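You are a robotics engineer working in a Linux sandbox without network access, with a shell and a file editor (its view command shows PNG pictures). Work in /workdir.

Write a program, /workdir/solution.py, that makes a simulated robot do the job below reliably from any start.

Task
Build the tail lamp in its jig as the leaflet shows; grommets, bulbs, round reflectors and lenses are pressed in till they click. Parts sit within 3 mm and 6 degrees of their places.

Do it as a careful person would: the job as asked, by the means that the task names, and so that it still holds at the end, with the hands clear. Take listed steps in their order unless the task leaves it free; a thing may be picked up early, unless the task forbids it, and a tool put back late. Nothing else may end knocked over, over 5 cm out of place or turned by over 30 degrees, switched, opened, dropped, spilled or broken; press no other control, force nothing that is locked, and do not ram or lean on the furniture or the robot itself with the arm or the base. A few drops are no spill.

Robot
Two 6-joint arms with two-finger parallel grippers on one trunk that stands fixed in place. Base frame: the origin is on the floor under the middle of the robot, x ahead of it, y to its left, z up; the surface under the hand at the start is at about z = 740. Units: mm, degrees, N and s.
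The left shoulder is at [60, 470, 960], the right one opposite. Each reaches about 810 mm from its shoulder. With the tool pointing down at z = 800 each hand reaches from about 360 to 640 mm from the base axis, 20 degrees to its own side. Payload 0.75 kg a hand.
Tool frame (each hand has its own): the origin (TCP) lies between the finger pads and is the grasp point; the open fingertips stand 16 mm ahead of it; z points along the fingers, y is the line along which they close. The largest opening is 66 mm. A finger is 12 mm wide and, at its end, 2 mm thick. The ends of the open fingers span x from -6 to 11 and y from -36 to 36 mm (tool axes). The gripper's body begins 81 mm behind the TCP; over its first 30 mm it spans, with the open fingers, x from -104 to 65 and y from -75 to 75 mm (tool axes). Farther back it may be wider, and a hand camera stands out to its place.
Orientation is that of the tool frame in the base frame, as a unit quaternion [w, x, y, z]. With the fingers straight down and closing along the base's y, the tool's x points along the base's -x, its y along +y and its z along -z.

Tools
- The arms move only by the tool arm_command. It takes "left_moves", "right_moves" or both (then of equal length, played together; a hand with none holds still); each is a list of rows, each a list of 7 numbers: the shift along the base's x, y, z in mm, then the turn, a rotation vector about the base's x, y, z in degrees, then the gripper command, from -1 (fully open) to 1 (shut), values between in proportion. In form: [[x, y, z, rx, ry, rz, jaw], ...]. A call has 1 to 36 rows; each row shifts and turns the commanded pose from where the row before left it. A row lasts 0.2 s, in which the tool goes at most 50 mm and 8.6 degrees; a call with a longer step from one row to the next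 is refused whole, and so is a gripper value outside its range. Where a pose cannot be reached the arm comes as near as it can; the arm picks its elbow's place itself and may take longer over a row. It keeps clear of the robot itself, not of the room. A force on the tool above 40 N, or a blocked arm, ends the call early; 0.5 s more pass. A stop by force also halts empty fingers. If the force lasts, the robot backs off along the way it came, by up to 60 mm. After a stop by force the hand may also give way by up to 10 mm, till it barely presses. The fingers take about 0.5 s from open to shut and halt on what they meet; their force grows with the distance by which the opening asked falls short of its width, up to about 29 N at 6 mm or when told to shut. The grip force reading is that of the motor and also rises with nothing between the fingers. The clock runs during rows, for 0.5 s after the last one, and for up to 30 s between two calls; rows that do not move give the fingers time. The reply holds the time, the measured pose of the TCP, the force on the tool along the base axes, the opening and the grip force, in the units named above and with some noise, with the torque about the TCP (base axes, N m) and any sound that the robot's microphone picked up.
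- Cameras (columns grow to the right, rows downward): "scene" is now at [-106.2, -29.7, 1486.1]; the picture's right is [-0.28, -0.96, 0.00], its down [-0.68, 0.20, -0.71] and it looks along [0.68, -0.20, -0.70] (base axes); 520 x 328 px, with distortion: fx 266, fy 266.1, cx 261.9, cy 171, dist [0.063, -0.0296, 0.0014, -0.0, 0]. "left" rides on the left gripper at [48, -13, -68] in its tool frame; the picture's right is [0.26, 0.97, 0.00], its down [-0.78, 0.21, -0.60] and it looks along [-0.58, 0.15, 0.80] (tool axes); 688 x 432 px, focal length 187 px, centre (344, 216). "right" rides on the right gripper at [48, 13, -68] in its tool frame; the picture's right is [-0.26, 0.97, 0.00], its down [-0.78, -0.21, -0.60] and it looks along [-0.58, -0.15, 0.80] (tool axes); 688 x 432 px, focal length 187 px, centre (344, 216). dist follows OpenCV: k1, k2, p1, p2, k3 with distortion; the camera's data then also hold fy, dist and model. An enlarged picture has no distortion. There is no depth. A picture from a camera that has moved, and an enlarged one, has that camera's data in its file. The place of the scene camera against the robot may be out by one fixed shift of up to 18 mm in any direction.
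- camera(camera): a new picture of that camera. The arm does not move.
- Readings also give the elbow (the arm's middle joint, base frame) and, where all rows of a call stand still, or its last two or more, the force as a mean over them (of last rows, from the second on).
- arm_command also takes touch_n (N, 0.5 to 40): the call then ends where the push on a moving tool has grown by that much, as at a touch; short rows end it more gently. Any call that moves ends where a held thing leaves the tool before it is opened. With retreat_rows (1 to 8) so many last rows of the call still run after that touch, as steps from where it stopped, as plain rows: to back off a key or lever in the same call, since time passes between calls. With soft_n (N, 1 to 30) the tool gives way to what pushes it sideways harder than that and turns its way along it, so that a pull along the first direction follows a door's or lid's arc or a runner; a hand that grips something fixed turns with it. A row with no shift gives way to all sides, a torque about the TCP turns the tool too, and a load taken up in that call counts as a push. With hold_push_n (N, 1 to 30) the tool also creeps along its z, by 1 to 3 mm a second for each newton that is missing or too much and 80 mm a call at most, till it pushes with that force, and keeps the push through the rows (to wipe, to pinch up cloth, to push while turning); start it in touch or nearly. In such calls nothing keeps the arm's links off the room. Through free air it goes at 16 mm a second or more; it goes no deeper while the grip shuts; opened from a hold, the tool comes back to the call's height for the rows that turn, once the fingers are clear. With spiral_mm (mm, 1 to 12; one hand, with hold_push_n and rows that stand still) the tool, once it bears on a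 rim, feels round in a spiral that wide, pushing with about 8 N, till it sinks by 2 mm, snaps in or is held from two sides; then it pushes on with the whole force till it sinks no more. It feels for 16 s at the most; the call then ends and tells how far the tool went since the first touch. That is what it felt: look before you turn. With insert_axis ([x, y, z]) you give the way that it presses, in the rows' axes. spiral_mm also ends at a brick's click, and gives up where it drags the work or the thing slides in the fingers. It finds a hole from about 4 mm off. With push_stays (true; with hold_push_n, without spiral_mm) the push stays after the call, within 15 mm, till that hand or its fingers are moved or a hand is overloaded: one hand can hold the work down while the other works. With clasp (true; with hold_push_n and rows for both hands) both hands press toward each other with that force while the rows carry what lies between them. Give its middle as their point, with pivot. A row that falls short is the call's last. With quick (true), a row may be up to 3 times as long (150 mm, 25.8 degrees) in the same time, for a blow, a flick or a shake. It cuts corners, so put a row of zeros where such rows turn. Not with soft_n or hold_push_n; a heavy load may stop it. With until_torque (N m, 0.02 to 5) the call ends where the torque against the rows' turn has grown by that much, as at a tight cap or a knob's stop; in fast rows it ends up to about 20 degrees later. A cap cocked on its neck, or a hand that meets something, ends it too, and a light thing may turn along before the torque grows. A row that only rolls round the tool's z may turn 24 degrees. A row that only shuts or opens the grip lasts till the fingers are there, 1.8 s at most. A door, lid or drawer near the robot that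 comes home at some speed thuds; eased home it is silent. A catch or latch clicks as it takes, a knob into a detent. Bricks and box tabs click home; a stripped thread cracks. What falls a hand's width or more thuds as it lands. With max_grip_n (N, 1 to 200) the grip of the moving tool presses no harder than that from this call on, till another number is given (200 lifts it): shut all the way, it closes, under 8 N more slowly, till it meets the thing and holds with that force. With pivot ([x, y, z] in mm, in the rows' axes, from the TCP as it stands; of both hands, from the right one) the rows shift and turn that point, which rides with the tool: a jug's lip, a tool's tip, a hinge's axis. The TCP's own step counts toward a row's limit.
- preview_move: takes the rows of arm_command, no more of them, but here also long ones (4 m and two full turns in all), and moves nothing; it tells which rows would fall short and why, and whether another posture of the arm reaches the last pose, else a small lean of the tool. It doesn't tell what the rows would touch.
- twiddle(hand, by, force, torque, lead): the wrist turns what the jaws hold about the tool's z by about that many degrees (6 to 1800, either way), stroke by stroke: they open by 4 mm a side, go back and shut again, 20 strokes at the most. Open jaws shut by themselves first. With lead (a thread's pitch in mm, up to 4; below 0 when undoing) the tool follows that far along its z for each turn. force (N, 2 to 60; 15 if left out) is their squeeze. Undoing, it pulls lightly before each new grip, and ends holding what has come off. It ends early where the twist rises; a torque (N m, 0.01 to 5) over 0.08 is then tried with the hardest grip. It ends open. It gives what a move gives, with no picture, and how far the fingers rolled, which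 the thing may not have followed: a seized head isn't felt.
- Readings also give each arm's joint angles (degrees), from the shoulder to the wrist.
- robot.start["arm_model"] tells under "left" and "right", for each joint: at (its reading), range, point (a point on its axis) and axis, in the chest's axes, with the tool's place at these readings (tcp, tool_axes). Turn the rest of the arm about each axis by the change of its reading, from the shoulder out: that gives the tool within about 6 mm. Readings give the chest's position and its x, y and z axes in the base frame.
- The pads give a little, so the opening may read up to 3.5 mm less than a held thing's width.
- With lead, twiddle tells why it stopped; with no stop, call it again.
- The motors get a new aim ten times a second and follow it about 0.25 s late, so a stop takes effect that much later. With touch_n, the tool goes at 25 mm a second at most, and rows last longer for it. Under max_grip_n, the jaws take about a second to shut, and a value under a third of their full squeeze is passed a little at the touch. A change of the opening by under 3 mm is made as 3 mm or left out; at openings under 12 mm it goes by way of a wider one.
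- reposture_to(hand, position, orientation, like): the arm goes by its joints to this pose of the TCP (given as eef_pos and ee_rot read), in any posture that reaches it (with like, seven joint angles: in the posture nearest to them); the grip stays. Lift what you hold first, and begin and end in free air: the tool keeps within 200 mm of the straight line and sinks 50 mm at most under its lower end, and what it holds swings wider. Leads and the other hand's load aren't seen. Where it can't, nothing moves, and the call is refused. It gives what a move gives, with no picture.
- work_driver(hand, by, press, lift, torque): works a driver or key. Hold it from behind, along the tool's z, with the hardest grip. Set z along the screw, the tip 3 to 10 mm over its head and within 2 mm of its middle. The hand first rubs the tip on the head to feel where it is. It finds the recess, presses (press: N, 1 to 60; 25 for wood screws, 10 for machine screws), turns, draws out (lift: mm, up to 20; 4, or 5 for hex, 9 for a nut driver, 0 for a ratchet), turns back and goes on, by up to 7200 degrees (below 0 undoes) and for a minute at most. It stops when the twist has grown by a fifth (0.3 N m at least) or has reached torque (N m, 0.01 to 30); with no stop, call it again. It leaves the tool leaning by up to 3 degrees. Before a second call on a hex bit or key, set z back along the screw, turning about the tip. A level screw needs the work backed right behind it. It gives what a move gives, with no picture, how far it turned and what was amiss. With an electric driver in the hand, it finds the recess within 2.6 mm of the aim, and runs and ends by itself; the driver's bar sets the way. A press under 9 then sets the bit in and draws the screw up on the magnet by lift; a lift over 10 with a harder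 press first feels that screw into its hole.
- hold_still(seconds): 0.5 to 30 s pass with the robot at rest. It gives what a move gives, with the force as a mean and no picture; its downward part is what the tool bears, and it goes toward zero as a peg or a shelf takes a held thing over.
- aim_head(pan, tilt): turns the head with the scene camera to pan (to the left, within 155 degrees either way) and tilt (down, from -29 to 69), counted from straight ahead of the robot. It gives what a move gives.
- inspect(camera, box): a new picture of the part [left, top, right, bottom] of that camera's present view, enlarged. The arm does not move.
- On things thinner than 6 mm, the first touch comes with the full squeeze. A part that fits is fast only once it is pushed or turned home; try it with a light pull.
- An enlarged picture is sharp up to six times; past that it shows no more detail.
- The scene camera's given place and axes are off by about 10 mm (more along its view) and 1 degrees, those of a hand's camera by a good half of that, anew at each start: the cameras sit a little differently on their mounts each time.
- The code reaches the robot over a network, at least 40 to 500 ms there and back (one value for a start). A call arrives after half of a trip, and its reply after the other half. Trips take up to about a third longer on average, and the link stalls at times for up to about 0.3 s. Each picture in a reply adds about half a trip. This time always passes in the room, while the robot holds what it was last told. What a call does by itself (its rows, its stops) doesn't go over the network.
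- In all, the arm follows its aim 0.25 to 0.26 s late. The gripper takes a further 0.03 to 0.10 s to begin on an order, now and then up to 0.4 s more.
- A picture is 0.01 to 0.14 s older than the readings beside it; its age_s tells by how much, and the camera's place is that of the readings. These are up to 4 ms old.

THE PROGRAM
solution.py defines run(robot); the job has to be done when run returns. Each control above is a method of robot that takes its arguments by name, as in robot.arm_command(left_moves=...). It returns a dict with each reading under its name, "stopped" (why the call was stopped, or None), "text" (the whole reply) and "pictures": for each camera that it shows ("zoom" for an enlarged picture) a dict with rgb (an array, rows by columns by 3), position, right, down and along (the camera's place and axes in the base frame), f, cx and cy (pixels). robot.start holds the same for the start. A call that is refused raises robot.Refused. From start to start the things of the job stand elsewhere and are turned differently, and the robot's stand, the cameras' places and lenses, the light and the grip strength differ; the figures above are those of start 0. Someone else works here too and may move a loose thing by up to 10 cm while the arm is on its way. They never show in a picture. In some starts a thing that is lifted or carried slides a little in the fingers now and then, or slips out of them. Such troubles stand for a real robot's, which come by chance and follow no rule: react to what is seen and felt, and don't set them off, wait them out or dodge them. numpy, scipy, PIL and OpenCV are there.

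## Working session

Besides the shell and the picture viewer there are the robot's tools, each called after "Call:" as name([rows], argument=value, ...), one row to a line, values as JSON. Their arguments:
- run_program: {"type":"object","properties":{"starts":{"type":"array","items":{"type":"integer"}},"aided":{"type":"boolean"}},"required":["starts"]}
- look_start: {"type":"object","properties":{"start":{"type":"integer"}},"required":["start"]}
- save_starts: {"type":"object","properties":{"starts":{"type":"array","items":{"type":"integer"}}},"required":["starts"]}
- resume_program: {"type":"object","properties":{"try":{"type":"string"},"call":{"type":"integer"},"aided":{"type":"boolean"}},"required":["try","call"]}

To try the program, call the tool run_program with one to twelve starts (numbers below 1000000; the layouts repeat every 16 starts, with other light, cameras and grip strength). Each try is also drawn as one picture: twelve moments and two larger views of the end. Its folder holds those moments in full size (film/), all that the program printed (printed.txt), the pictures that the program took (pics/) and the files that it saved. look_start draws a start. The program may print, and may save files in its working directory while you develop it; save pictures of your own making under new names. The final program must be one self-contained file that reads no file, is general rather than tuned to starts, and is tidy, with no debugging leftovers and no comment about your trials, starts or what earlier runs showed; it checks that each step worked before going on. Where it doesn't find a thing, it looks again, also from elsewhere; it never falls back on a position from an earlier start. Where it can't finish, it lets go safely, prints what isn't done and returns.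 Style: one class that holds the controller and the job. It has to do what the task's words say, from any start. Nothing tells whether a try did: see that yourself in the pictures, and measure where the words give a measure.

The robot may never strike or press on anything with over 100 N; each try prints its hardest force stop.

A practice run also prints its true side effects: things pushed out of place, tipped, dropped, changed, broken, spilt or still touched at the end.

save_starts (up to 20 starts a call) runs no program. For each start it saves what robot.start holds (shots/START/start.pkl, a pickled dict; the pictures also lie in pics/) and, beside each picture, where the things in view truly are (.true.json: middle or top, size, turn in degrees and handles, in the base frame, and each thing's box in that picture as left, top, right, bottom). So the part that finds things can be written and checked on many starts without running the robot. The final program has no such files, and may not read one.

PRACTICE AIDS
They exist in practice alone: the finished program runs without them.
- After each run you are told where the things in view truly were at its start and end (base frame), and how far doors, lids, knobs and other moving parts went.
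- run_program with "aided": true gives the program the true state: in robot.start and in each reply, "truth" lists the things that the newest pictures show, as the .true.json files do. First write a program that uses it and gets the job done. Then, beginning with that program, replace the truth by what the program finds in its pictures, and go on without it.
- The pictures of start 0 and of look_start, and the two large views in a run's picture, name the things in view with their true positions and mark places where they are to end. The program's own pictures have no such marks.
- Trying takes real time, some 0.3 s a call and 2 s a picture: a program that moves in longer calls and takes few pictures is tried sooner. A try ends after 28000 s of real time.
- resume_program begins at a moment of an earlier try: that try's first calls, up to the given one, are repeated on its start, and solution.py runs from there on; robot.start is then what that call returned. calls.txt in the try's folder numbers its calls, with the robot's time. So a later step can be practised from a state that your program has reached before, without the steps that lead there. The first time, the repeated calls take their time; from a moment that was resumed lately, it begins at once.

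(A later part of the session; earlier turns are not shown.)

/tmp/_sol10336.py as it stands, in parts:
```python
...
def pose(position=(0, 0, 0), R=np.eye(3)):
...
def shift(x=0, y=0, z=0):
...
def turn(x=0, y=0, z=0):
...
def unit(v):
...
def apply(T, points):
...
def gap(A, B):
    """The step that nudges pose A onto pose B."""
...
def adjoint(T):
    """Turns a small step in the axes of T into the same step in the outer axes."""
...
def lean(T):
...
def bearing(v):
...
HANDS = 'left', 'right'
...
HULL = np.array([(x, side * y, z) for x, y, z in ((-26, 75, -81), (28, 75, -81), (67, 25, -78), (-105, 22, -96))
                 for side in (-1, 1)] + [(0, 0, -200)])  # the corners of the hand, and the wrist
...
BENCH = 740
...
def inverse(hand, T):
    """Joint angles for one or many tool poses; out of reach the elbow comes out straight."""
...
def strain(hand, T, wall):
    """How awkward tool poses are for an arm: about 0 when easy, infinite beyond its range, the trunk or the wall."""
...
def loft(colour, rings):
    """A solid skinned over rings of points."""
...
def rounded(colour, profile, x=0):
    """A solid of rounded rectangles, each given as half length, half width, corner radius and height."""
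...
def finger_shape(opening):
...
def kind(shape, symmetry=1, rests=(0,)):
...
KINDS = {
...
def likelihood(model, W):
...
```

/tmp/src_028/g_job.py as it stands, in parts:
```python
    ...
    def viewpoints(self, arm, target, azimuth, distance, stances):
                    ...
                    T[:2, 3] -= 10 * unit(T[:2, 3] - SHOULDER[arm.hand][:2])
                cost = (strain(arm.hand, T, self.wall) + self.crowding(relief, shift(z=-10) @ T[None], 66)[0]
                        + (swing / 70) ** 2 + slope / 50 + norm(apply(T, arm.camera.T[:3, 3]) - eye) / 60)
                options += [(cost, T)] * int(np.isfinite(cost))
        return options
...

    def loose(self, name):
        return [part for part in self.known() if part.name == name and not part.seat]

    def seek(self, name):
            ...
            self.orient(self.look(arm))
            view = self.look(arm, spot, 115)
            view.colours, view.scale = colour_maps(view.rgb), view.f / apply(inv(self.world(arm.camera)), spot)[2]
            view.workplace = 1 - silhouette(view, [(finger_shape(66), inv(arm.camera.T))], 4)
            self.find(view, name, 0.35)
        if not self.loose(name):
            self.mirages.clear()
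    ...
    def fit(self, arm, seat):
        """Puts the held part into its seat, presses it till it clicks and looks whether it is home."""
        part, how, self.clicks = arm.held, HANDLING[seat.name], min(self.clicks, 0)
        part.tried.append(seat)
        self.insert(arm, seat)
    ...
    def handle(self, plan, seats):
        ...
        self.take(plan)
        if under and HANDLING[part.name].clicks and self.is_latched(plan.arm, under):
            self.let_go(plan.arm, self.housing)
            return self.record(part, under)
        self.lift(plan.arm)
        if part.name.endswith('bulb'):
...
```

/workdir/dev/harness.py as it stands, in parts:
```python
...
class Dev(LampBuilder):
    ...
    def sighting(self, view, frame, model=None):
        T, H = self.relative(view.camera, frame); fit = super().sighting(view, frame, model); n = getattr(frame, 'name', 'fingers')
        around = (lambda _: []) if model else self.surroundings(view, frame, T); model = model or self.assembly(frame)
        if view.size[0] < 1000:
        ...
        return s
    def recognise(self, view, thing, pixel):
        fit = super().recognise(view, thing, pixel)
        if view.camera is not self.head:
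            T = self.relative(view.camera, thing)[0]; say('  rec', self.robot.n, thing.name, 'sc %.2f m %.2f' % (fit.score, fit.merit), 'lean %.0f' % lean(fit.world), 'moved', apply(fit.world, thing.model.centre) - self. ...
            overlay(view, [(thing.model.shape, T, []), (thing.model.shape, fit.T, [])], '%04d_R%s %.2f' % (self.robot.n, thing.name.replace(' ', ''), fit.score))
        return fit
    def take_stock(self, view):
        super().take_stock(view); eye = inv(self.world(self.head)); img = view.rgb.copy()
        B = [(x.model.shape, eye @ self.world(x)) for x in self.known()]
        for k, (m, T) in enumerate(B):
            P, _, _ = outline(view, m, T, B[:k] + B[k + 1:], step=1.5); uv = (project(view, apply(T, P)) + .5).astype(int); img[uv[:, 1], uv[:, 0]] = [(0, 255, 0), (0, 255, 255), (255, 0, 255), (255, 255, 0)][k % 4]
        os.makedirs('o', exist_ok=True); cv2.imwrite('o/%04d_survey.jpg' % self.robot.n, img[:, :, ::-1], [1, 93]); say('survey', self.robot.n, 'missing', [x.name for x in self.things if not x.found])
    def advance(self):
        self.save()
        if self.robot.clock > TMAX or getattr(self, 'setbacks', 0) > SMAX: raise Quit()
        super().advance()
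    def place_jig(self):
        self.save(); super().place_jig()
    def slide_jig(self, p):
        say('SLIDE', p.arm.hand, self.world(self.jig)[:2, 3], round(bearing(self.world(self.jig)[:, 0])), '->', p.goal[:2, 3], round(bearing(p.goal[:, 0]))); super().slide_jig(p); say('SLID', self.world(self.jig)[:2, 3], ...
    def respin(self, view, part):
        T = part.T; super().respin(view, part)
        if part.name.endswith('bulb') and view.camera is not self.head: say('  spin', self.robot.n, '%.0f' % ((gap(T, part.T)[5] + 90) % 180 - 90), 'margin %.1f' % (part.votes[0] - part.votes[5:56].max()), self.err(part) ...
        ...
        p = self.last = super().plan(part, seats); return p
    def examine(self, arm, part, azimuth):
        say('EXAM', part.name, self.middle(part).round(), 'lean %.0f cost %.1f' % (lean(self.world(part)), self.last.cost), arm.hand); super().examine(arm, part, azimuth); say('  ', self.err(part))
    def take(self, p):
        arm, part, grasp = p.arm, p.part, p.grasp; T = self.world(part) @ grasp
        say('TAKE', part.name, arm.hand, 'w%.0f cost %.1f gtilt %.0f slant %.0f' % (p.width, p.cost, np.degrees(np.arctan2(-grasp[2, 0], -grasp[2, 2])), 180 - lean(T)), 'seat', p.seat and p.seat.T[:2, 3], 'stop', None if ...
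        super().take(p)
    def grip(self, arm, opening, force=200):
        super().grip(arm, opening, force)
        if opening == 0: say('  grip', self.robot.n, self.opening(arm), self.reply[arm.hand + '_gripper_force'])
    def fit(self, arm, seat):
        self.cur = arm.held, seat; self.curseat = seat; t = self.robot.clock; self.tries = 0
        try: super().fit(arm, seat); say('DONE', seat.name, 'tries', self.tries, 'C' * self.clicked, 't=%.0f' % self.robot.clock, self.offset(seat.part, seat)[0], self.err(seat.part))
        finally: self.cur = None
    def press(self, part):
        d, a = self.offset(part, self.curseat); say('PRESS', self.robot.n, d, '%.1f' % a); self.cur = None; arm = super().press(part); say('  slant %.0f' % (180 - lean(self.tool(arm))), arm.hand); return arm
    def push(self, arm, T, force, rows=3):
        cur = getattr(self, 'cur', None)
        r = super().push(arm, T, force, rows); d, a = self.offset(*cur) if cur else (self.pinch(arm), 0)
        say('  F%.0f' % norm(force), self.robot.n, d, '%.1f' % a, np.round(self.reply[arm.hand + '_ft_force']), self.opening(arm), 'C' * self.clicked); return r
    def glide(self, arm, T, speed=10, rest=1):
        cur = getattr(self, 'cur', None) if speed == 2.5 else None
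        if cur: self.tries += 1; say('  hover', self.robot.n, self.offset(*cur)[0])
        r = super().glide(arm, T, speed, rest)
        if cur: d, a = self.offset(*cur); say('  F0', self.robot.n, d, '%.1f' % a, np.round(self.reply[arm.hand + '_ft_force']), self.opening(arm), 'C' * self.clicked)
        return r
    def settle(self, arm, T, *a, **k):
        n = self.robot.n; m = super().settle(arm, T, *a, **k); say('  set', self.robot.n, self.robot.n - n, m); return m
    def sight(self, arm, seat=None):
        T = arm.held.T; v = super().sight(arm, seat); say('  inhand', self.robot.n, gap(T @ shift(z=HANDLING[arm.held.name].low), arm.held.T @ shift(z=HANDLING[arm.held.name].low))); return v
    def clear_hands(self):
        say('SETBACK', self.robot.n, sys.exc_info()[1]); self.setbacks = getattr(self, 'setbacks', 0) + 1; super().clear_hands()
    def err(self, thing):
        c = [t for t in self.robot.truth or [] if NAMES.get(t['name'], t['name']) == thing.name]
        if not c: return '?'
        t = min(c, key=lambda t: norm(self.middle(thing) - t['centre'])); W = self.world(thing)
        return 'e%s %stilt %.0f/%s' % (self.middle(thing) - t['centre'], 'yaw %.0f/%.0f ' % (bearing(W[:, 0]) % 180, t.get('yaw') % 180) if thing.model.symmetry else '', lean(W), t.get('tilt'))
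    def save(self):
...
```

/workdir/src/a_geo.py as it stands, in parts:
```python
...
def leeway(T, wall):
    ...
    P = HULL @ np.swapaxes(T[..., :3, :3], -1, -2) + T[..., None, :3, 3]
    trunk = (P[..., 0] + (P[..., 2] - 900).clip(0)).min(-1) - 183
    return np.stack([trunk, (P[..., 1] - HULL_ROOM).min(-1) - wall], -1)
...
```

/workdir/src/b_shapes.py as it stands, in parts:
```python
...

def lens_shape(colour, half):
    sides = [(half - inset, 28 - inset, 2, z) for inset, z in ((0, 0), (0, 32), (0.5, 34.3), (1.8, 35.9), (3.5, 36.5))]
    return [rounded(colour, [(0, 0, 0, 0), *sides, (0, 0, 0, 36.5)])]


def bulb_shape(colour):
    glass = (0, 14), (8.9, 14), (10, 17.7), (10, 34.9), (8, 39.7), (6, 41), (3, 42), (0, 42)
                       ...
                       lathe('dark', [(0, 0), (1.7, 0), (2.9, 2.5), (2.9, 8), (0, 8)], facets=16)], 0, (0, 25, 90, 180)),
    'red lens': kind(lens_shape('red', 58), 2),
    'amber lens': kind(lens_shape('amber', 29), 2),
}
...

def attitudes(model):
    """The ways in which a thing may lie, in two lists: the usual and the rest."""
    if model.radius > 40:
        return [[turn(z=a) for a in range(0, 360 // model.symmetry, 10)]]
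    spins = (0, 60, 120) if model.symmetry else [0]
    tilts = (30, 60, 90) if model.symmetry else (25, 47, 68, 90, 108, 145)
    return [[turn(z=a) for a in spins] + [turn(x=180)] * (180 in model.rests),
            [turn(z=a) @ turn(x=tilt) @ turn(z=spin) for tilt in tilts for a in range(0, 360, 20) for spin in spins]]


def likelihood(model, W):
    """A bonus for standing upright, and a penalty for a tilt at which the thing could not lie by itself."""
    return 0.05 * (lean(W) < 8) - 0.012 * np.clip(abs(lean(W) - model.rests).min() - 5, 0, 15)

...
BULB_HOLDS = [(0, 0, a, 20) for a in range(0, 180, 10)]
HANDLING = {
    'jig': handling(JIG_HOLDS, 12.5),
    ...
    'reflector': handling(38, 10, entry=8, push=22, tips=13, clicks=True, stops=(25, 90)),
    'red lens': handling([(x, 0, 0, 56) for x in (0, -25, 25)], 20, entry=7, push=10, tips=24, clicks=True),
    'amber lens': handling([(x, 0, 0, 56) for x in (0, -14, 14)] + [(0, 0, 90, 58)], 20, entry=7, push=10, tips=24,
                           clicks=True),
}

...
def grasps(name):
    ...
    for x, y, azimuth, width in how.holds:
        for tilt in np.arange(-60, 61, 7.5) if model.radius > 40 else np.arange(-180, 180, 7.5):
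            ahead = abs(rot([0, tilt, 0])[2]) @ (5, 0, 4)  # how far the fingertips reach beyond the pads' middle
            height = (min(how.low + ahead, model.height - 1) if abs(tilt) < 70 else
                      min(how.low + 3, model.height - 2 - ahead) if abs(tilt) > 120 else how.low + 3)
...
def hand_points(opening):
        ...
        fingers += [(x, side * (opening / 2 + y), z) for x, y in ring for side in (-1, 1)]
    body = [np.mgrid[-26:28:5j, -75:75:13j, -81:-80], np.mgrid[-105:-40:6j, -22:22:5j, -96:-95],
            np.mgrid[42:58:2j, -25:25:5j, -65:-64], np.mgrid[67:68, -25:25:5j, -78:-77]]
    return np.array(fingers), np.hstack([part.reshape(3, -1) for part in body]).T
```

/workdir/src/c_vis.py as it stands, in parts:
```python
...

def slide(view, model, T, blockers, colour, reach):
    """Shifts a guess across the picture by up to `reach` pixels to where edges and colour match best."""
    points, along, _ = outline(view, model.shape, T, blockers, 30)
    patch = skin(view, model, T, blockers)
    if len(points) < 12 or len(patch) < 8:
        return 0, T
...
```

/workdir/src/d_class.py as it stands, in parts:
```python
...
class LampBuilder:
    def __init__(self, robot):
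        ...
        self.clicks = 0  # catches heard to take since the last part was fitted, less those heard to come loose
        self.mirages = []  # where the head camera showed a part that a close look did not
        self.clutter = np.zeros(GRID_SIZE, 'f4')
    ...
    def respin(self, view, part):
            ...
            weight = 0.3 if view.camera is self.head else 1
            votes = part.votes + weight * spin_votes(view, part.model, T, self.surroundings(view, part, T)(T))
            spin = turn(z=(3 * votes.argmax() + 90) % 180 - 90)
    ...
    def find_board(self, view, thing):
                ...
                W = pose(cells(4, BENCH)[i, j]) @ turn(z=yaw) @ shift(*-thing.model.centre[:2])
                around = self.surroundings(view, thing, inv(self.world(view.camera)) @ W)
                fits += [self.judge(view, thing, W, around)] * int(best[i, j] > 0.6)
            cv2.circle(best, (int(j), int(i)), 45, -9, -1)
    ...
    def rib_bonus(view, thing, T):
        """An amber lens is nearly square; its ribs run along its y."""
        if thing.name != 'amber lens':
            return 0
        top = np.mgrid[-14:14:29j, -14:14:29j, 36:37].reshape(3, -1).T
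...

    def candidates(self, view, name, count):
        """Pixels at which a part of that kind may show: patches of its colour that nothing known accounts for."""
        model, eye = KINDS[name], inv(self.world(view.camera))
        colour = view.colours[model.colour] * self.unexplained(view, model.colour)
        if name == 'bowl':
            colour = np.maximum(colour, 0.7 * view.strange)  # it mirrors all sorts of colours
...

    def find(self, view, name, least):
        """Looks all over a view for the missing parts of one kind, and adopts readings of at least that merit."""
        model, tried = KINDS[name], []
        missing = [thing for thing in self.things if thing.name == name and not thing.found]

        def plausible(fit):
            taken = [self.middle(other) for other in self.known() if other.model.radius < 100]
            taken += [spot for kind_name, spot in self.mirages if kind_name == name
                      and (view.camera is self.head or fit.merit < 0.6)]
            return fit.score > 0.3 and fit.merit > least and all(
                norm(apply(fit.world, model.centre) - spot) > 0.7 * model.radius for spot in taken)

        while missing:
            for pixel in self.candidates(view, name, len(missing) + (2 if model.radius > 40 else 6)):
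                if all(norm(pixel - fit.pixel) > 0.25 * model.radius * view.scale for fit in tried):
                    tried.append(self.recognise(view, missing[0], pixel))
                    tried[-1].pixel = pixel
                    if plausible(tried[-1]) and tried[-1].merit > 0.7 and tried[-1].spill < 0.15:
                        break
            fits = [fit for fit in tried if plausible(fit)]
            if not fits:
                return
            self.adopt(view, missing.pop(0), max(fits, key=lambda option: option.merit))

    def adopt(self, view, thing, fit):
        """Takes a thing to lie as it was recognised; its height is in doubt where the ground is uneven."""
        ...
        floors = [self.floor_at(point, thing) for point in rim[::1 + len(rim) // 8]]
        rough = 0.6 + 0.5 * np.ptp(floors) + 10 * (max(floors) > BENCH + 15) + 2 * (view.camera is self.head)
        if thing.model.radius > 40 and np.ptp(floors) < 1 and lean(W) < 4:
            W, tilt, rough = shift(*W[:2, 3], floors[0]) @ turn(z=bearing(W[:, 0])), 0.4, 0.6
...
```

```bash
cd /workdir && cat > /tmp/t.py <<'E'
exec(open('dev/base.py').read())
for run,n in (('028_start48',333),('028_start48',448),('026_start47',346),('026_start47',373),('028_start63',343),('028_start63',368),('027_start44',309),('026_start42',566),('028_start58',594)):
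    L=readlog(run); st=max(s for s in (int(os.path.basename(f)[:-4]) for f in glob.glob(f'runs/{run}/st/*')) if s<n); b=loadstate(run,st); r=L[n][2]; arm=b.arms['right']; b.follow(arm,readpose(r,'right')); T=b.tool(arm)
    out=[]
    for t in b.known():
        for s in t.model.shape:
            P=apply(inv(T)@b.world(t),s.points); m=(P[:,2]<-50)&(P[:,2]>-160)&(abs(P[:,1])<60)&(P[:,0]>-135)
            if m.any() and s.radius<40: 
                Q=P[m]; d=norm(Q-np.c_[Q[:,0].clip(-105,0),Q[:,1].clip(-22,22),Q[:,2].clip(-130,-96)],axis=1); out.append((t.name,s.colour,Q[d.argmin()].round()))
    print(run,n,'F',np.round(np.array(r['right_ft_force'])@T[:3,:3]),'M',np.round(np.array(r['right_moment'])@T[:3,:3],2),out)
E
python3 /tmp/t.py | sed 's/array//g'
```

```text
028_start48 333 F [ 6.  2. -1.] M [ 0.09 -0.9  -0.13] [('bulb tray', 'wood', ([-135.,  -14., -107.])), ('bulb tray', 'wood', ([-100.,   21.,  -80.])), ('bulb tray', 'dark', ([-70., -40., -60.])), ('bulb tray', None, ([-70., -47., -59.])), ('bowl', 'chrome', ([-112.,  -11., -118.])), ('bowl', 'chrome', ([ -93.,   26., -105.]))]
028_start48 448 F [ 8. -6. -2.] M [-0.19 -0.85  0.3 ] [('bulb tray', 'wood', ([-131.,  -16., -103.])), ('bulb tray', 'wood', ([-96.,  18., -76.])), ('bulb tray', 'dark', ([-66., -43., -57.])), ('bulb tray', None, ([-65., -50., -56.])), ('bowl', 'chrome', ([-111.,  -14., -117.])), ('bowl', 'chrome', ([ -89.,   24., -101.]))]
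026_start47 346 F [-0. -5. -3.] M [-0.07 -0.69  0.08] [('bulb tray', 'wood', ([-74.,  32., -58.])), ('bowl', 'chrome', ([-108.,    8., -107.])), ('white bulb', 'white', ([-75.,  49., -75.])), ('white bulb', None, ([-91.,  57., -86.])), ('white bulb', None, ([-93.,  58., -87.]))]
026_start47 373 F [-1. -1. -2.] M [-0.02 -0.11  0.03] [('bulb tray', 'wood', ([-71.,  34., -56.])), ('bowl', 'chrome', ([-109.,   12., -106.])), ('white bulb', 'white', ([-72.,  51., -73.])), ('white bulb', None, ([-88.,  59., -84.]))]
028_start63 343 F [ 2. -5. -3.] M [-0.07 -0.77 -0.04] [('bulb tray', 'wood', ([-74.,  34., -58.])), ('bowl', 'chrome', ([-109.,   11., -105.])), ('white bulb', 'white', ([-88.,  58., -84.])), ('white bulb', None, ([-92.,  60., -84.]))]
028_start63 368 F [-4. -5. -1.] M [-0.02  0.03  0.05] [('bulb tray', 'wood', ([-74.,  30., -56.])), ('bulb tray', 'wood', ([-116.,   56.,  -91.])), ('bowl', 'chrome', ([-111.,   -1., -106.])), ('white bulb', 'white', ([-89.,  50., -81.])), ('white bulb', None, ([-94.,  52., -84.])), ('white bulb', None, ([-94.,  53., -84.]))]
027_start44 309 F [-3. -4.  2.] M [-0.06  0.07  0.01] [('bulb tray', 'dark', ([-82., -28., -75.])), ('bulb tray', None, ([-79., -27., -73.])), ('bulb tray', 'dark', ([-117.,  -11., -107.])), ('bulb tray', None, ([-119.,  -11., -109.])), ('bulb tray', 'dark', ([-87.,  35., -77.])), ('bulb tray', 'dark', ([-134.,   55., -118.])), ('amber bulb', 'amber', ([-42., -54., -76.])), ('amber bulb', None, ([-61., -54., -58.])), ('amber bulb', None, ([-61., -53., -55.]))]
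026_start42 566 F [7. 1. 3.] M [-0.06  0.05 -0.07] []
028_start58 594 F [8. 1. 2.] M [-0.07  0.01 -0.07] []
```

```bash
cd /workdir && cat > /tmp/t.py <<'E'
exec(open('dev/base.py').read())
R=[]
for d in sorted(glob.glob('runs/02[3-8]_*')):
    run=d[5:]; L=readlog(run)
    for n,(name,k,r) in enumerate(L):
        for h in HANDS:
            if h+'_moves' in k:
                T=readpose(r,h); w=apply(T,[0,0,-200]); bad=[v for kk,v in r.items() if 'reach' in kk]
                if abs(w[1])<260: R.append((w[0],run,n,h,w.round(),round(inverse(h,T)[0]),apply(T,HULL)[:8,0].min().round()))
                if bad: print('BAD',run,n,h,w.round(),inverse(h,T).round(),apply(T,HULL)[:8,0].min().round(),bad[0][:90])
R.sort(key=lambda r:r[0]); seen=set()
for r in R[:400]:
    if (r[1],r[2]//20) not in seen and len(seen)<12: seen.add((r[1],r[2]//20)); print(*r[1:])
E
python3 /tmp/t.py
```

```text
BAD 025_start33 187 right [ 624. -324.  894.] [  15.   71.   41.   41.  106. -126.] 487.0 row 6 (row 6: joint 2 at its end (1 is at the shoulder); short by 4.0 mm and 4.0 degrees)
BAD 025_start35 252 right [452. -43. 971.] [  47.   61.   45.   21.   82. -111.] 319.0 row 1 (row 1: the arm can't take that pose from this posture; short by 0.0 mm and 4.0 degr
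BAD 028_start58 406 right [189.  60. 976.] [ 76.  52.  63. -52.  55. -87.] 186.0 row 25 (row 25: the arm would meet the robot's body; short by 7.0 mm and 0.0 degrees)
026_start42 570 right [175.  63. 997.] 78 191.0
028_start51 587 right [180.  26. 985.] 76 218.0
028_start51 600 right [188.  26. 986.] 76 221.0
026_start42 580 right [188.  61. 972.] 76 196.0
028_start58 406 right [189.  60. 976.] 76 186.0
028_start53 767 right [ 193.  -84. 1056.] 71 157.0
028_start53 784 right [ 204.    1. 1031.] 73 199.0
027_start44 759 right [ 208.   -2. 1086.] 72 151.0
025_start37 221 right [211.  -2. 903.] 72 183.0
028_start48 64 left [214. -21. 922.] -73 199.0
027_start38 797 right [ 215.   71. 1068.] 74 192.0
026_start42 750 right [ 217.   28. 1085.] 73 158.0
```

```bash
cd /workdir && cat > /tmp/t.py <<'E'
exec(open('dev/base.py').read())
for d in sorted(glob.glob('runs/02[78]_*')):
    run=d[5:]; st=min(int(os.path.basename(f)[:-4]) for f in glob.glob(d+'/st/*')); b=loadstate(run,st)
    print(run[4:],' | '.join('%s %.2f %.2f %.2f m%.2f'%(t.name[0],t.fit.score,t.fit.colour,t.fit.spill,t.fit.merit) for t in b.things if t.name in('housing','red lens','amber lens')))
t=loadstate('028_start49',98).housing; print(t.fit.score,t.fit.colour,t.fit.spill,t.fit.merit)
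E
python3 /tmp/t.py; for n in housing "red lens" "amber lens"; do grep -h -A4 "^EXAM $n" runs/02[78]*/dbg.txt | grep "see [0-9]* $n" | awk '{for(i=1;i<NF;i++) if($i=="sc") print $2, $(i+1)}' | sort -u -k1,1 | awk '{print $2}' | sort | tr '\n' ' '; echo; done; cat dev/t23.py dev/x7.py
```

```text
start34 h 0.65 0.96 0.01 m1.26 | r 0.59 0.90 0.00 m0.68 | a 0.61 0.91 0.04 m0.81 | a 0.80 0.95 0.00 m1.01
start38 h 0.59 0.96 0.05 m1.09 | r 0.82 0.91 0.24 m0.72 | a 0.73 0.99 0.04 m0.95 | a 0.73 0.95 0.22 m0.84
start39 h 0.58 0.94 0.03 m1.08 | r 0.73 0.86 0.26 m0.62 | a 0.79 0.96 0.29 m0.84 | a 0.67 0.96 0.01 m0.91
start40 h 0.67 0.98 0.02 m1.31 | r 0.86 0.89 0.27 m0.74 | a 0.78 0.96 0.06 m0.98 | a 0.76 0.94 0.21 m0.85
start41 h 0.58 0.95 0.01 m1.11 | r 0.59 0.80 0.02 m0.63 | a 0.56 0.92 0.10 m0.74 | a 0.65 0.98 0.01 m0.89
start44 h 0.61 0.96 0.02 m1.15 | r 0.82 0.90 0.19 m0.75 | a 0.58 0.93 0.02 m0.83 | a 0.73 0.96 0.02 m0.96
start45 h 0.59 0.94 0.01 m1.12 | r 0.64 0.88 0.00 m0.72 | a 0.57 0.91 0.03 m0.80 | a 0.80 0.99 0.01 m1.03
start46 h 0.63 0.96 0.04 m1.20 | r 0.75 0.86 0.10 m0.73 | a 0.84 0.96 0.17 m0.94 | a 0.82 0.98 0.40 m0.80
start48 h 0.61 0.96 0.02 m1.18 | r 0.77 0.91 0.25 m0.68 | a 0.74 0.91 0.02 m0.94 | a 0.76 0.90 0.21 m0.83
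start49 h 0.60 0.98 0.12 m1.05 | r 0.75 0.88 0.28 m0.63 | a 0.81 0.98 0.20 m0.91 | a 0.67 0.97 0.25 m0.75
start51 h 0.61 0.95 0.04 m1.18 | r 0.70 0.85 0.01 m0.74 | a 0.57 0.91 0.01 m0.81 | a 0.67 0.90 0.03 m0.87
start52 h 0.64 0.96 0.12 m1.11 | r 0.81 0.87 0.27 m0.68 | a 0.74 0.99 0.19 m0.87 | a 0.66 0.91 0.45 m0.61
start53 h 0.62 0.96 0.05 m1.18 | r 0.72 0.88 0.01 m0.76 | a 0.69 0.95 0.26 m0.78 | a 0.57 0.96 0.01 m0.83
start56 h 0.66 0.96 0.02 m1.28 | r 0.85 0.90 0.26 m0.73 | a 0.72 0.96 0.03 m0.94 | a 0.70 0.91 0.21 m0.79
start58 h 0.58 0.96 0.01 m1.09 | r 0.89 0.88 0.01 m0.77 | a 0.68 0.97 0.06 m0.82 | a 0.80 0.96 0.00 m0.90
start59 h 0.63 0.95 0.01 m1.23 | r 0.70 0.87 0.00 m0.76 | a 0.82 0.99 0.20 m0.92 | a 0.73 0.91 0.21 m0.80
start63 h 0.62 0.96 0.03 m1.17 | r 0.77 0.91 0.26 m0.68 | a 0.80 0.95 0.24 m0.87 | a 0.68 0.88 0.10 m0.78
0.32518152396074573 0.8113207547169812 0.18550497121925694 0.412950408714676
0.22 0.23 0.25 0.55 0.58 0.59 0.61 0.63 0.64 0.65 0.65 0.65 0.67 0.67 
0.68 0.71 0.73 0.73 0.74 0.74 0.74 0.75 0.75 0.76 0.77 0.77 0.77 0.77 0.78 0.78 0.79 0.79 0.79 0.79 0.79 0.79 0.80 0.80 0.80 0.80 0.81 0.82 0.82 0.82 0.83 0.84 0.84 0.87 0.87 0.88 0.88 0.88 
0.70 0.70 0.70 0.73 0.73 0.76 0.77 0.78 0.79 0.79 0.80 0.81 0.81 0.81 0.81 0.81 0.83 0.83 0.83 0.84 0.84 0.85 0.86 0.86 0.87 0.87 0.87 0.87 0.87 0.88 0.88 0.88 0.89 0.89 0.90 0.90 0.91 0.91 0.91 0.92 0.94 0.94 0.95 0.95 0.95 0.95 
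# survey detection on the pictures of a run: t23.py RUN_startS ...
exec(open('dev/base.py').read())
N={'lamp jig':'jig','lamp housing':'housing','reflector bowl':'bowl','steel collar':'collar','round reflector':'reflector','rubber grommet':'grommet'}
def surveyed(run,cls=LampBuilder):
    L=readlog(run); P=picmap(run); st=L[0][2]
    for k,p in st['pictures'].items(): p['rgb']=np.zeros((328,520,3) if k=='scene' else (432,688,3))
    tiles=[dict(L[i][2]['pictures']['zoom'],rgb=cv2.imread(P[i])[:,:,::-1]) for i in sorted(P)[:8]]
    b=cls(Record(start=st)); b.head.T=campose(tiles[0]); v=make_view(b.head,*stitch(tiles)); b.take_stock(v); return b,v,st.get('truth') or []
if __name__=='__main__':
  for run in sys.argv[1:]:
    t0=time.time(); b,v,tr=surveyed(run); out=[]
    if tr: j=tr[0]; b.fuse(None,b.jig,pose(j['centre'])@turn(z=j['yaw'])@pose(-b.jig.model.centre),np.diag([4,4,0,0,0,4.]))
    for t in tr:
        n=N.get(t['name'],t['name']); c=[x for x in b.known() if x.name==n]
        if n not in KINDS or not c: continue
        x=min(c,key=lambda x:norm(b.middle(x)-t['centre'])); W=b.world(x); d=b.middle(x)-t['centre']
        if norm(d)>8 or abs(lean(W)-t['tilt'])>8: out.append('%s%s d%s tilt %d/%d sc %.2f'%(n,t['centre'][:2],d.round(),lean(W),t['tilt'],x.fit.score))
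    print(run,'%.0fs'%(time.time()-t0),'missing',[x.name for x in b.things if not x.found],'low',['%s %.2f %.2f'%(x.name,x.fit.score,x.fit.merit) for x in b.known() if x.fit.merit<.5],*out,flush=True)
def lenses(r):
    T=r.truth or []; h=[t for t in T if 'housing' in t['name']]
    say('NOTE',[(t['centre'],t['yaw']) for t in T if t['name']=='amber lens'],'housing yaw',[t['yaw'] for t in h])
class X(Dev):
    def advance(self):
        self.seats=[s for s in self.seats if s.name in WANT]
        try: super().advance()
        finally:
            if self.last.part.name=='amber lens': lenses(self.robot)
        if all(s.part for s in self.seats): raise Quit()
WANT=('housing','reflector','amber lens')
def main(r):
    global TMAX; TMAX=1100
    lenses(r); b=X(r)
    try: b.build()
    finally: b.save(); b.snap(None,b.middle(b.housing)); lenses(r)
```

```bash
cd /workdir && cat > /tmp/e.py <<'E'
exec(open('/workdir/dev/ed.py').read())
import re
sub('a_geo',"(P[..., 2] - 900).clip(0)","(P[..., 2] - 920).clip(0)")
redef('b_shapes','''
def lens_shape(colour, half):
    profile = (3, 33.5), (3, 0), (0, 0), (0, 32), (0.5, 34.3), (1.8, 35.9), (3.5, 36.5)
    sides = [(half - inset, 28 - inset, 2, z) for inset, z in profile]
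    return [rounded(colour, [(0, 0, 0, 33.5), *sides, (0, 0, 0, 36.5)])]
''')
redef('b_shapes','''
def attitudes(model):
    """The ways in which a thing may lie, in two lists: the usual and the rest."""
    if model.radius > 40:
        yaws, spins = (range(0, 360 // model.symmetry, step) for step in (10, 45))
        usual, tilts = [turn(z=a) for a in yaws], (20, 45, 70, 90, 160) if 180 in model.rests else (12, 26)
        rest = [turn(z=a) @ turn(x=180) for a in yaws] * (180 in model.rests)
    else:
        spins, tilts = ((0, 60, 120), (30, 60, 90)) if model.symmetry else ([0], (25, 47, 68, 90, 108, 145))
        usual, rest = [turn(z=a) for a in spins] + [turn(x=180)] * (180 in model.rests), []
    return usual, rest + [turn(z=a) @ turn(x=tilt) @ turn(z=spin)
                          for tilt in tilts for a in range(0, 360, 20) for spin in spins]
''')
sub('b_shapes',"kind(lens_shape('red', 58), 2)","kind(lens_shape('red', 58), 2, (0, 90, 180))","kind(lens_shape('amber', 29), 2)","kind(lens_shape('amber', 29), 2, (0, 90, 180))",
"""    'red lens': handling([(x, 0, 0, 56) for x in (0, -25, 25)], 20, entry=7, push=10, tips=24, clicks=True),
    'amber lens': handling([(x, 0, 0, 56) for x in (0, -14, 14)] + [(0, 0, 90, 58)], 20, entry=7, push=10, tips=24,
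                           clicks=True),
""","""    'red lens': handling(RED_HOLDS, 20, entry=7, push=10, tips=24, clicks=True, stops=(0, 90)),
    'amber lens': handling(AMBER_HOLDS, 20, entry=7, push=10, tips=24, clicks=True, stops=(0, 90)),
""",
"HANDLING = {","RED_HOLDS = [(x, 0, 0, 56) for x in (0, -25, 25)]\nAMBER_HOLDS = [(x, 0, 0, 56) for x in (0, -14, 14)] + [(0, 0, 90, 58)]\nHANDLING = {",
"np.arange(-60, 61, 7.5) if model.radius > 40 else","np.arange(-60, 61, 7.5) if model.radius > 100 else",
"height = (min(how.low + ahead, model.height - 1) if","height = (min(how.low + ahead, max(how.low + 5.3, model.height - 1)) if",
"""    body = [np.mgrid[-26:28:5j, -75:75:13j, -81:-80], np.mgrid[-105:-40:6j, -22:22:5j, -96:-95],
            np.mgrid[42:58:2j, -25:25:5j, -65:-64], np.mgrid[67:68, -25:25:5j, -78:-77]]
    return np.array(fingers), np.hstack([part.reshape(3, -1) for part in body]).T
""","""    ribs = ([(x, 75, -81) for x in (-26, -12, 1, 14, 28)] + [(x, 22, -96) for x in range(-105, -39, 13)]
            + [(-110, 22, -108), (-115, 22, -121), (42, 25, -65), (58, 25, -65), (67, 25, -78), (67, 25, -95)])
    body = [(x, y, z) for x, half, z in ribs for y in np.linspace(-half, half, 2 + half // 7)]
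    return np.array(fingers), np.array(body)
""")
redef('d_class','''
    def judge(self, view, thing, W, blockers):
        """Fits a thing's outline near a guessed pose and rates the result by edges, colour and the way it lies."""
        model, eye, fixture = thing.model, self.world(view.camera), thing.name in FIXTURES
        tilt, side = 5 if 1 < lean(W) < 179 else 1, 1 + 0.03 * model.radius
        propped = model.radius > 40 and not fixture and (tilt > 1 or (W - self.grounded(view, thing, W))[2, 3] > 3)
        for _ in range(3 if propped else 1):
            spread = adjoint(inv(W) @ pose(apply(W, model.centre))) * [side, side, 8 if fixture else 3, tilt, tilt, 5]
            if propped:  # it may rest on other parts, anywhere along the line of sight
                spread[:3, 2] = 12 * unit((inv(W) @ eye)[:3, 3] - model.centre)
            fit = locate(view, model, inv(eye) @ W, lambda _: blockers, spread)
            W = eye @ fit.T
        ground, scale = self.grounded(view, thing, W), view.f / fit.T[2, 3]
        fit.world, fit.tilt, fit.propped = W if propped else ground, tilt, propped
        fit.colour = np.r_[sample(view.colours[model.colour], skin(view, model, fit.T, blockers)), 0].mean(dtype=float)
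        inner, outer = (silhouette(view, [(model.shape, fit.T)], mm * scale) for mm in (1, 5))
        fit.spill = 0 if fixture else np.r_[view.strange[outer > inner], 0].mean()
        fit.merit = ((fit.score - 0.25) * np.sqrt(fit.length / scale / model.radius / 8) + 0.4 * fit.colour
                     - 0.6 * fit.spill + likelihood(model, fit.world) + self.rib_bonus(view, thing, fit.T))
        if view.camera is not self.head:  # a wrong reading often fits best when sunk into the ground
            fit.merit -= 0.04 * np.clip((ground - W)[2, 3] - 3 - 9 * propped, 0, 7.5)
        elif thing.name.endswith('bulb'):  # upright, it looks as if it pointed away
            fit.merit += 0.1 * (lean(W) < 8)
        if thing.name == 'grommet':  # the trays' taller holders look much like one
            fit.merit -= any(norm(apply(self.world(tray), solid.centre) - apply(fit.world, model.centre)) < 8
                             for tray in self.trays for solid in tray.model.shape if solid.points[:, 2].max() > 18)
        return fit
''')
redef('d_class','''
    def recognise(self, view, thing, pixel):
        """The best reading of a patch of colour as this thing, lying in any way."""
        model, eye = thing.model, self.world(view.camera)
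        sighted = apply(eye, 500 * np.r_[(pixel - view.centre) / view.f, 1])
        heart, best = model.centre if model.radius > 40 else model.shape[0].centre, Record(merit=-9, score=0)

        def guess(R):
            return inv(eye) @ self.grounded(view, thing, pose(sighted) @ R @ pose(-heart))

        blockers = self.blockers(view, thing, guess(pose()))
        for group in attitudes(model):
            slid = [slide(view, model, guess(R), blockers, view.colours[model.colour]) for R in group]
            for _, T in sorted(slid, key=lambda item: -item[0] - likelihood(model, eye @ item[1]))[:5]:
                fit = self.judge(view, thing, self.grounded(view, thing, eye @ T), blockers)
                best = max(best, fit, key=lambda option: option.merit)
            if model.radius > 40 and view.camera is self.head and best.score > 0.5:
                break
            if best.score > 0.7 and best.spill < 0.1 and thing.name != 'reflector':
                break
        return best
''')
redef('d_class','''
    def blockers(self, view, thing, T):
        return self.surroundings(view, thing, T)(T)

    def assembly(self, thing):
        """A thing's model together with the parts that have clicked into it."""
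        latched = [seat for seat in self.seats if seat.part and seat.parent is thing and HANDLING[seat.name].clicks]
        return kind(thing.model.shape + [loft(solid.colour, apply(seat.T, solid.rings))
                                         for seat in latched for solid in seat.part.model.shape])
''','assembly')
sub('c_vis','''def slide(view, model, T, blockers, colour, reach):
    """Shifts a guess across the picture by up to `reach` pixels to where edges and colour match best."""
''','''def slide(view, model, T, blockers, colour):
    """Shifts a guess a little across the picture, to where edges and colour match best."""
''',"    patch = skin(view, model, T, blockers)\n    if len(points)","    patch, reach = skin(view, model, T, blockers), 0.4 * model.radius * view.f / T[2, 3]\n    if len(points)")
sub('d_class',"self.surroundings(view, part, T)(T))","self.blockers(view, part, T))",
"""                around = self.surroundings(view, thing, inv(self.world(view.camera)) @ W)
                fits += [self.judge(view, thing, W, around)]""","""                blockers = self.blockers(view, thing, inv(self.world(view.camera)) @ W)
                fits += [self.judge(view, thing, W, blockers)]""",
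"        if thing.name != 'amber lens':\n","        if thing.name != 'amber lens' or inv(T)[2, 3] < 60:\n",
"def candidates(self, view, name, count):","def candidates(self, view, name, count, *but):","self.unexplained(view, model.colour)\n","self.unexplained(view, model.colour, *but)\n",
"10 * (max(floors) > BENCH + 15) + 2 * (view.camera is self.head)\n        if thing.model.radius > 40 and np.ptp(floors) < 1 and lean(W) < 4:",
"10 * (fit.propped or max(floors) > BENCH + 15)\n        rough += 2 * (view.camera is self.head)\n        if thing.model.radius > 40 and rough < 3 and lean(W) < 4:")
redef('d_class','''
    def find(self, view, name, least):
        """Looks all over a view for the missing parts of one kind, and adopts readings of at least that merit."""
        model, tried = KINDS[name], []
        missing = [thing for thing in self.things if thing.name == name and not thing.found]

        def plausible(fit):
            return fit.score > 0.3 and fit.merit > least and all(
                norm(fit.middle - self.middle(other)) > 0.7 * min(model.radius, 30)
                for other in self.known() if other.model.radius < 100)

        while missing:
            for pixel in self.candidates(view, name, len(missing) + (2 if model.radius > 40 else 6)):
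                if all(norm(pixel - fit.pixel) > 0.25 * model.radius * view.scale for fit in tried):
                    fit = self.recognise(view, missing[0], pixel)
                    fit.pixel, fit.middle = pixel, apply(fit.world, model.centre)
                    fit.merit -= sum(0.25 for label, spot in self.mirages if label == name and norm(fit.middle - spot) < 15)
                    tried.append(fit)
                    if plausible(fit) and (fit.merit > 0.7 and fit.spill < 0.15 or fit.merit > 0.6 and model.radius > 40):
                        break
            fits = [fit for fit in tried if plausible(fit)]
            if not fits:
                return
            self.adopt(view, missing.pop(0), max(fits, key=lambda option: option.merit))
''')
sub('d_class',"# where the head camera showed a part that a close look did not","# where a part seemed to be, but a close look did not show it")
sub('g_job',"""                cost = (strain(arm.hand, T, self.wall) + self.crowding(relief, shift(z=-10) @ T[None], 66)[0]
                        + (swing / 70) ** 2 + slope / 50 + norm(apply(T, arm.camera.T[:3, 3]) - eye) / 60)
""","""                askew = 1 - unit(apply(inv(T @ arm.camera.T), target))[2]
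                cost = (strain(arm.hand, T, self.wall) + self.crowding(relief, shift(z=-10) @ T[None], 66)[0]
                        + (swing / 70) ** 2 + slope / 50 + norm(apply(T, arm.camera.T[:3, 3]) - eye) / 60
                        + 30 * max(askew - 0.15, 0))
""",
"""            view = self.look(arm, spot, 115)
            view.colours, view.scale = colour_maps(view.rgb), view.f / apply(inv(self.world(arm.camera)), spot)[2]
            view.workplace = 1 - silhouette(view, [(finger_shape(66), inv(arm.camera.T))], 4)
            self.find(view, name, 0.35)
""","""            self.find(self.scan(arm, spot, 105 + KINDS[name].radius), name, 0.42)
""",
"""    def loose(self, name):
""",'''    def scan(self, arm, point, radius):
        """An enlarged picture from a hand's camera, made ready for finding parts in it."""
        view = self.look(arm, point, radius)
        view.colours, view.scale = colour_maps(view.rgb), view.f / apply(inv(self.world(arm.camera)), point)[2]
        view.workplace = 1 - silhouette(view, [(finger_shape(66), inv(arm.camera.T))], 4)
        return view

    def loose(self, name):
''',
"""        if under and HANDLING[part.name].clicks and self.is_latched(plan.arm, under):
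            self.let_go(plan.arm, self.housing)
            return self.record(part, under)
""","",
"        part, how, self.clicks = arm.held, HANDLING[seat.name], min(self.clicks, 0)\n","        part, how = arm.held, HANDLING[seat.name]\n        self.clicks = min(self.clicks, 0) * (part.name == 'collar')  # a collar may have pulled its grommet loose\n")
redef('g_job','''
    def examine(self, arm, part, azimuth):
        """Looks at a loose part from the side to find just how it lies; an odd pose needs a second view to agree."""
        centre, model, options, best = self.middle(part), part.model, [], 0
        for cost, T in self.viewpoints(arm, centre, azimuth, 165 + model.radius / 2, [(20, 42), (5, 50), (5, 65)]):
            eye = inv(T @ arm.camera.T)
            points = apply(eye @ self.world(part), model.points[::7])
            covered = hidden(points, [(thing.model.shape, eye @ self.world(thing)) for thing in self.known(part)])
            masked = hidden(1.5 * points - 0.5 * points.mean(0), [(finger_shape(66), inv(arm.camera.T))])
            options.append((cost + 4 * covered.mean() + 8 * masked.mean(), T))
        for _ in range(3):
            self.view_from(arm, options)
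            options = [(cost - min(norm(gap(T, self.tool(arm))), 110) / 40, T) for cost, T in options]
            view = self.scan(arm, self.middle(part), model.radius + 25)
            self.orient(view, part)
            if model.radius > 40 and not best and lean(self.world(part)) < 4 and not self.on_lamp(part):
                self.loosen(part, [3, 3, 0, 0, 0, 2])
                if self.observe(view, part, 0.5 if part is self.housing else 0.6, [6, 6, 2, 2, 2, 6]):
                    return
            T, fit = self.relative(arm.camera, part)[0], Record(merit=-9)
            for pixel in project(view, apply(T, model.shape[0].centre)), *self.candidates(view, part.name, 2, part):
                if fit.merit < 0.5:
                    fit = max(fit, self.recognise(view, part, pixel), key=lambda option: option.merit)
            known = self.judge(view, part, self.world(part), self.blockers(view, part, T))
            if best and known.merit > fit.merit - 0.08 and self.observe(view, part, 0.35, [1, 1, 4, 4, 4, 4]):
                return self.respin(view, part)
            upright = max(lean(fit.world), lean(self.world(part))) < 8
            fit = max(fit, known, key=lambda option: option.merit)
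            if fit.score > 0.35 and fit.merit > max(best - 0.25, 0.3):
                best = max(best, fit.merit)
                self.adopt(view, part, fit)
                if upright and fit.score > 0.5 and fit.rough < 2:
                    return
        if best < 0.5:
            self.miss(part)
''')
s=open('/workdir/src/g_job.py').read(); s=re.sub(r'    def is_latched\(.*?\n\n','',s,flags=re.S,count=1); open('/workdir/src/g_job.py','w').write(s)
s=open('/workdir/dev/harness.py').read(); s=re.sub(r'    def is_latched\(.*?return r\n','',s,flags=re.S,count=1); open('/workdir/dev/harness.py','w').write(s)
E
python3 /tmp/e.py && grep -n "latched" src/* dev/harness.py | cut -c1-80
cat > dev/t31.py <<'E'
exec(open('dev/base.py').read())
run='028_start49'; L=readlog(run); P=picmap(run); I=[]
b=loadstate(run,98); h=b.housing
def show(tag,t): W=b.world(h); print(tag,b.middle(h),'lean %.1f yaw %.1f'%(lean(W),bearing(W[:,0])),'sc %.2f m %.2f'%(h.fit.score,h.fit.merit),'%.1fs'%(time.time()-t))
for n in (100,102,104):
    b=loadstate(run,98); h=b.housing; t=time.time(); view=viewat(b,L,P,n); b.orient(view,h); view.colours=colour_maps(view.rgb); T=b.relative(view.camera,h)[0]; b.unexplained(view,'dark',h)
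    f=b.recognise(view,h,project(view,apply(T,h.model.shape[0].centre))); b.adopt(view,h,f); show(n,t); I.append(draw(view,[(h.model.shape,f.T)]))
b=loadstate(run,98); h=b.housing; h.found=False
tiles=[dict(L[i][2]['pictures']['zoom'],rgb=cv2.imread(P[i])[:,:,::-1]) for i in range(91,99)]
v=make_view(b.head,*stitch(tiles)); t=time.time(); b.take_stock(v); show('head',t); I.append(draw(v,[(x.model.shape,b.relative(b.head,x)[0]) for x in b.known()])[60:492,250:938])
sheet(I,2)
E
python3 dev/t31.py
```

```text
src/d_class.py:195:        latched = [seat for seat in self.seats if seat.part a
src/d_class.py:197:                                         for seat in latched 
100 [607.23 180.75 783.86] lean 17.1 yaw -80.4 sc 0.66 m 0.82 5.2s
102 [607.86 180.27 782.41] lean 17.2 yaw -80.5 sc 0.62 m 0.77 5.0s
104 [607.59 180.98 783.46] lean 16.9 yaw -80.4 sc 0.62 m 0.91 5.3s
head [607.79 180.65 783.81] lean 17.0 yaw -80.5 sc 0.63 m 0.79 7.8s
```

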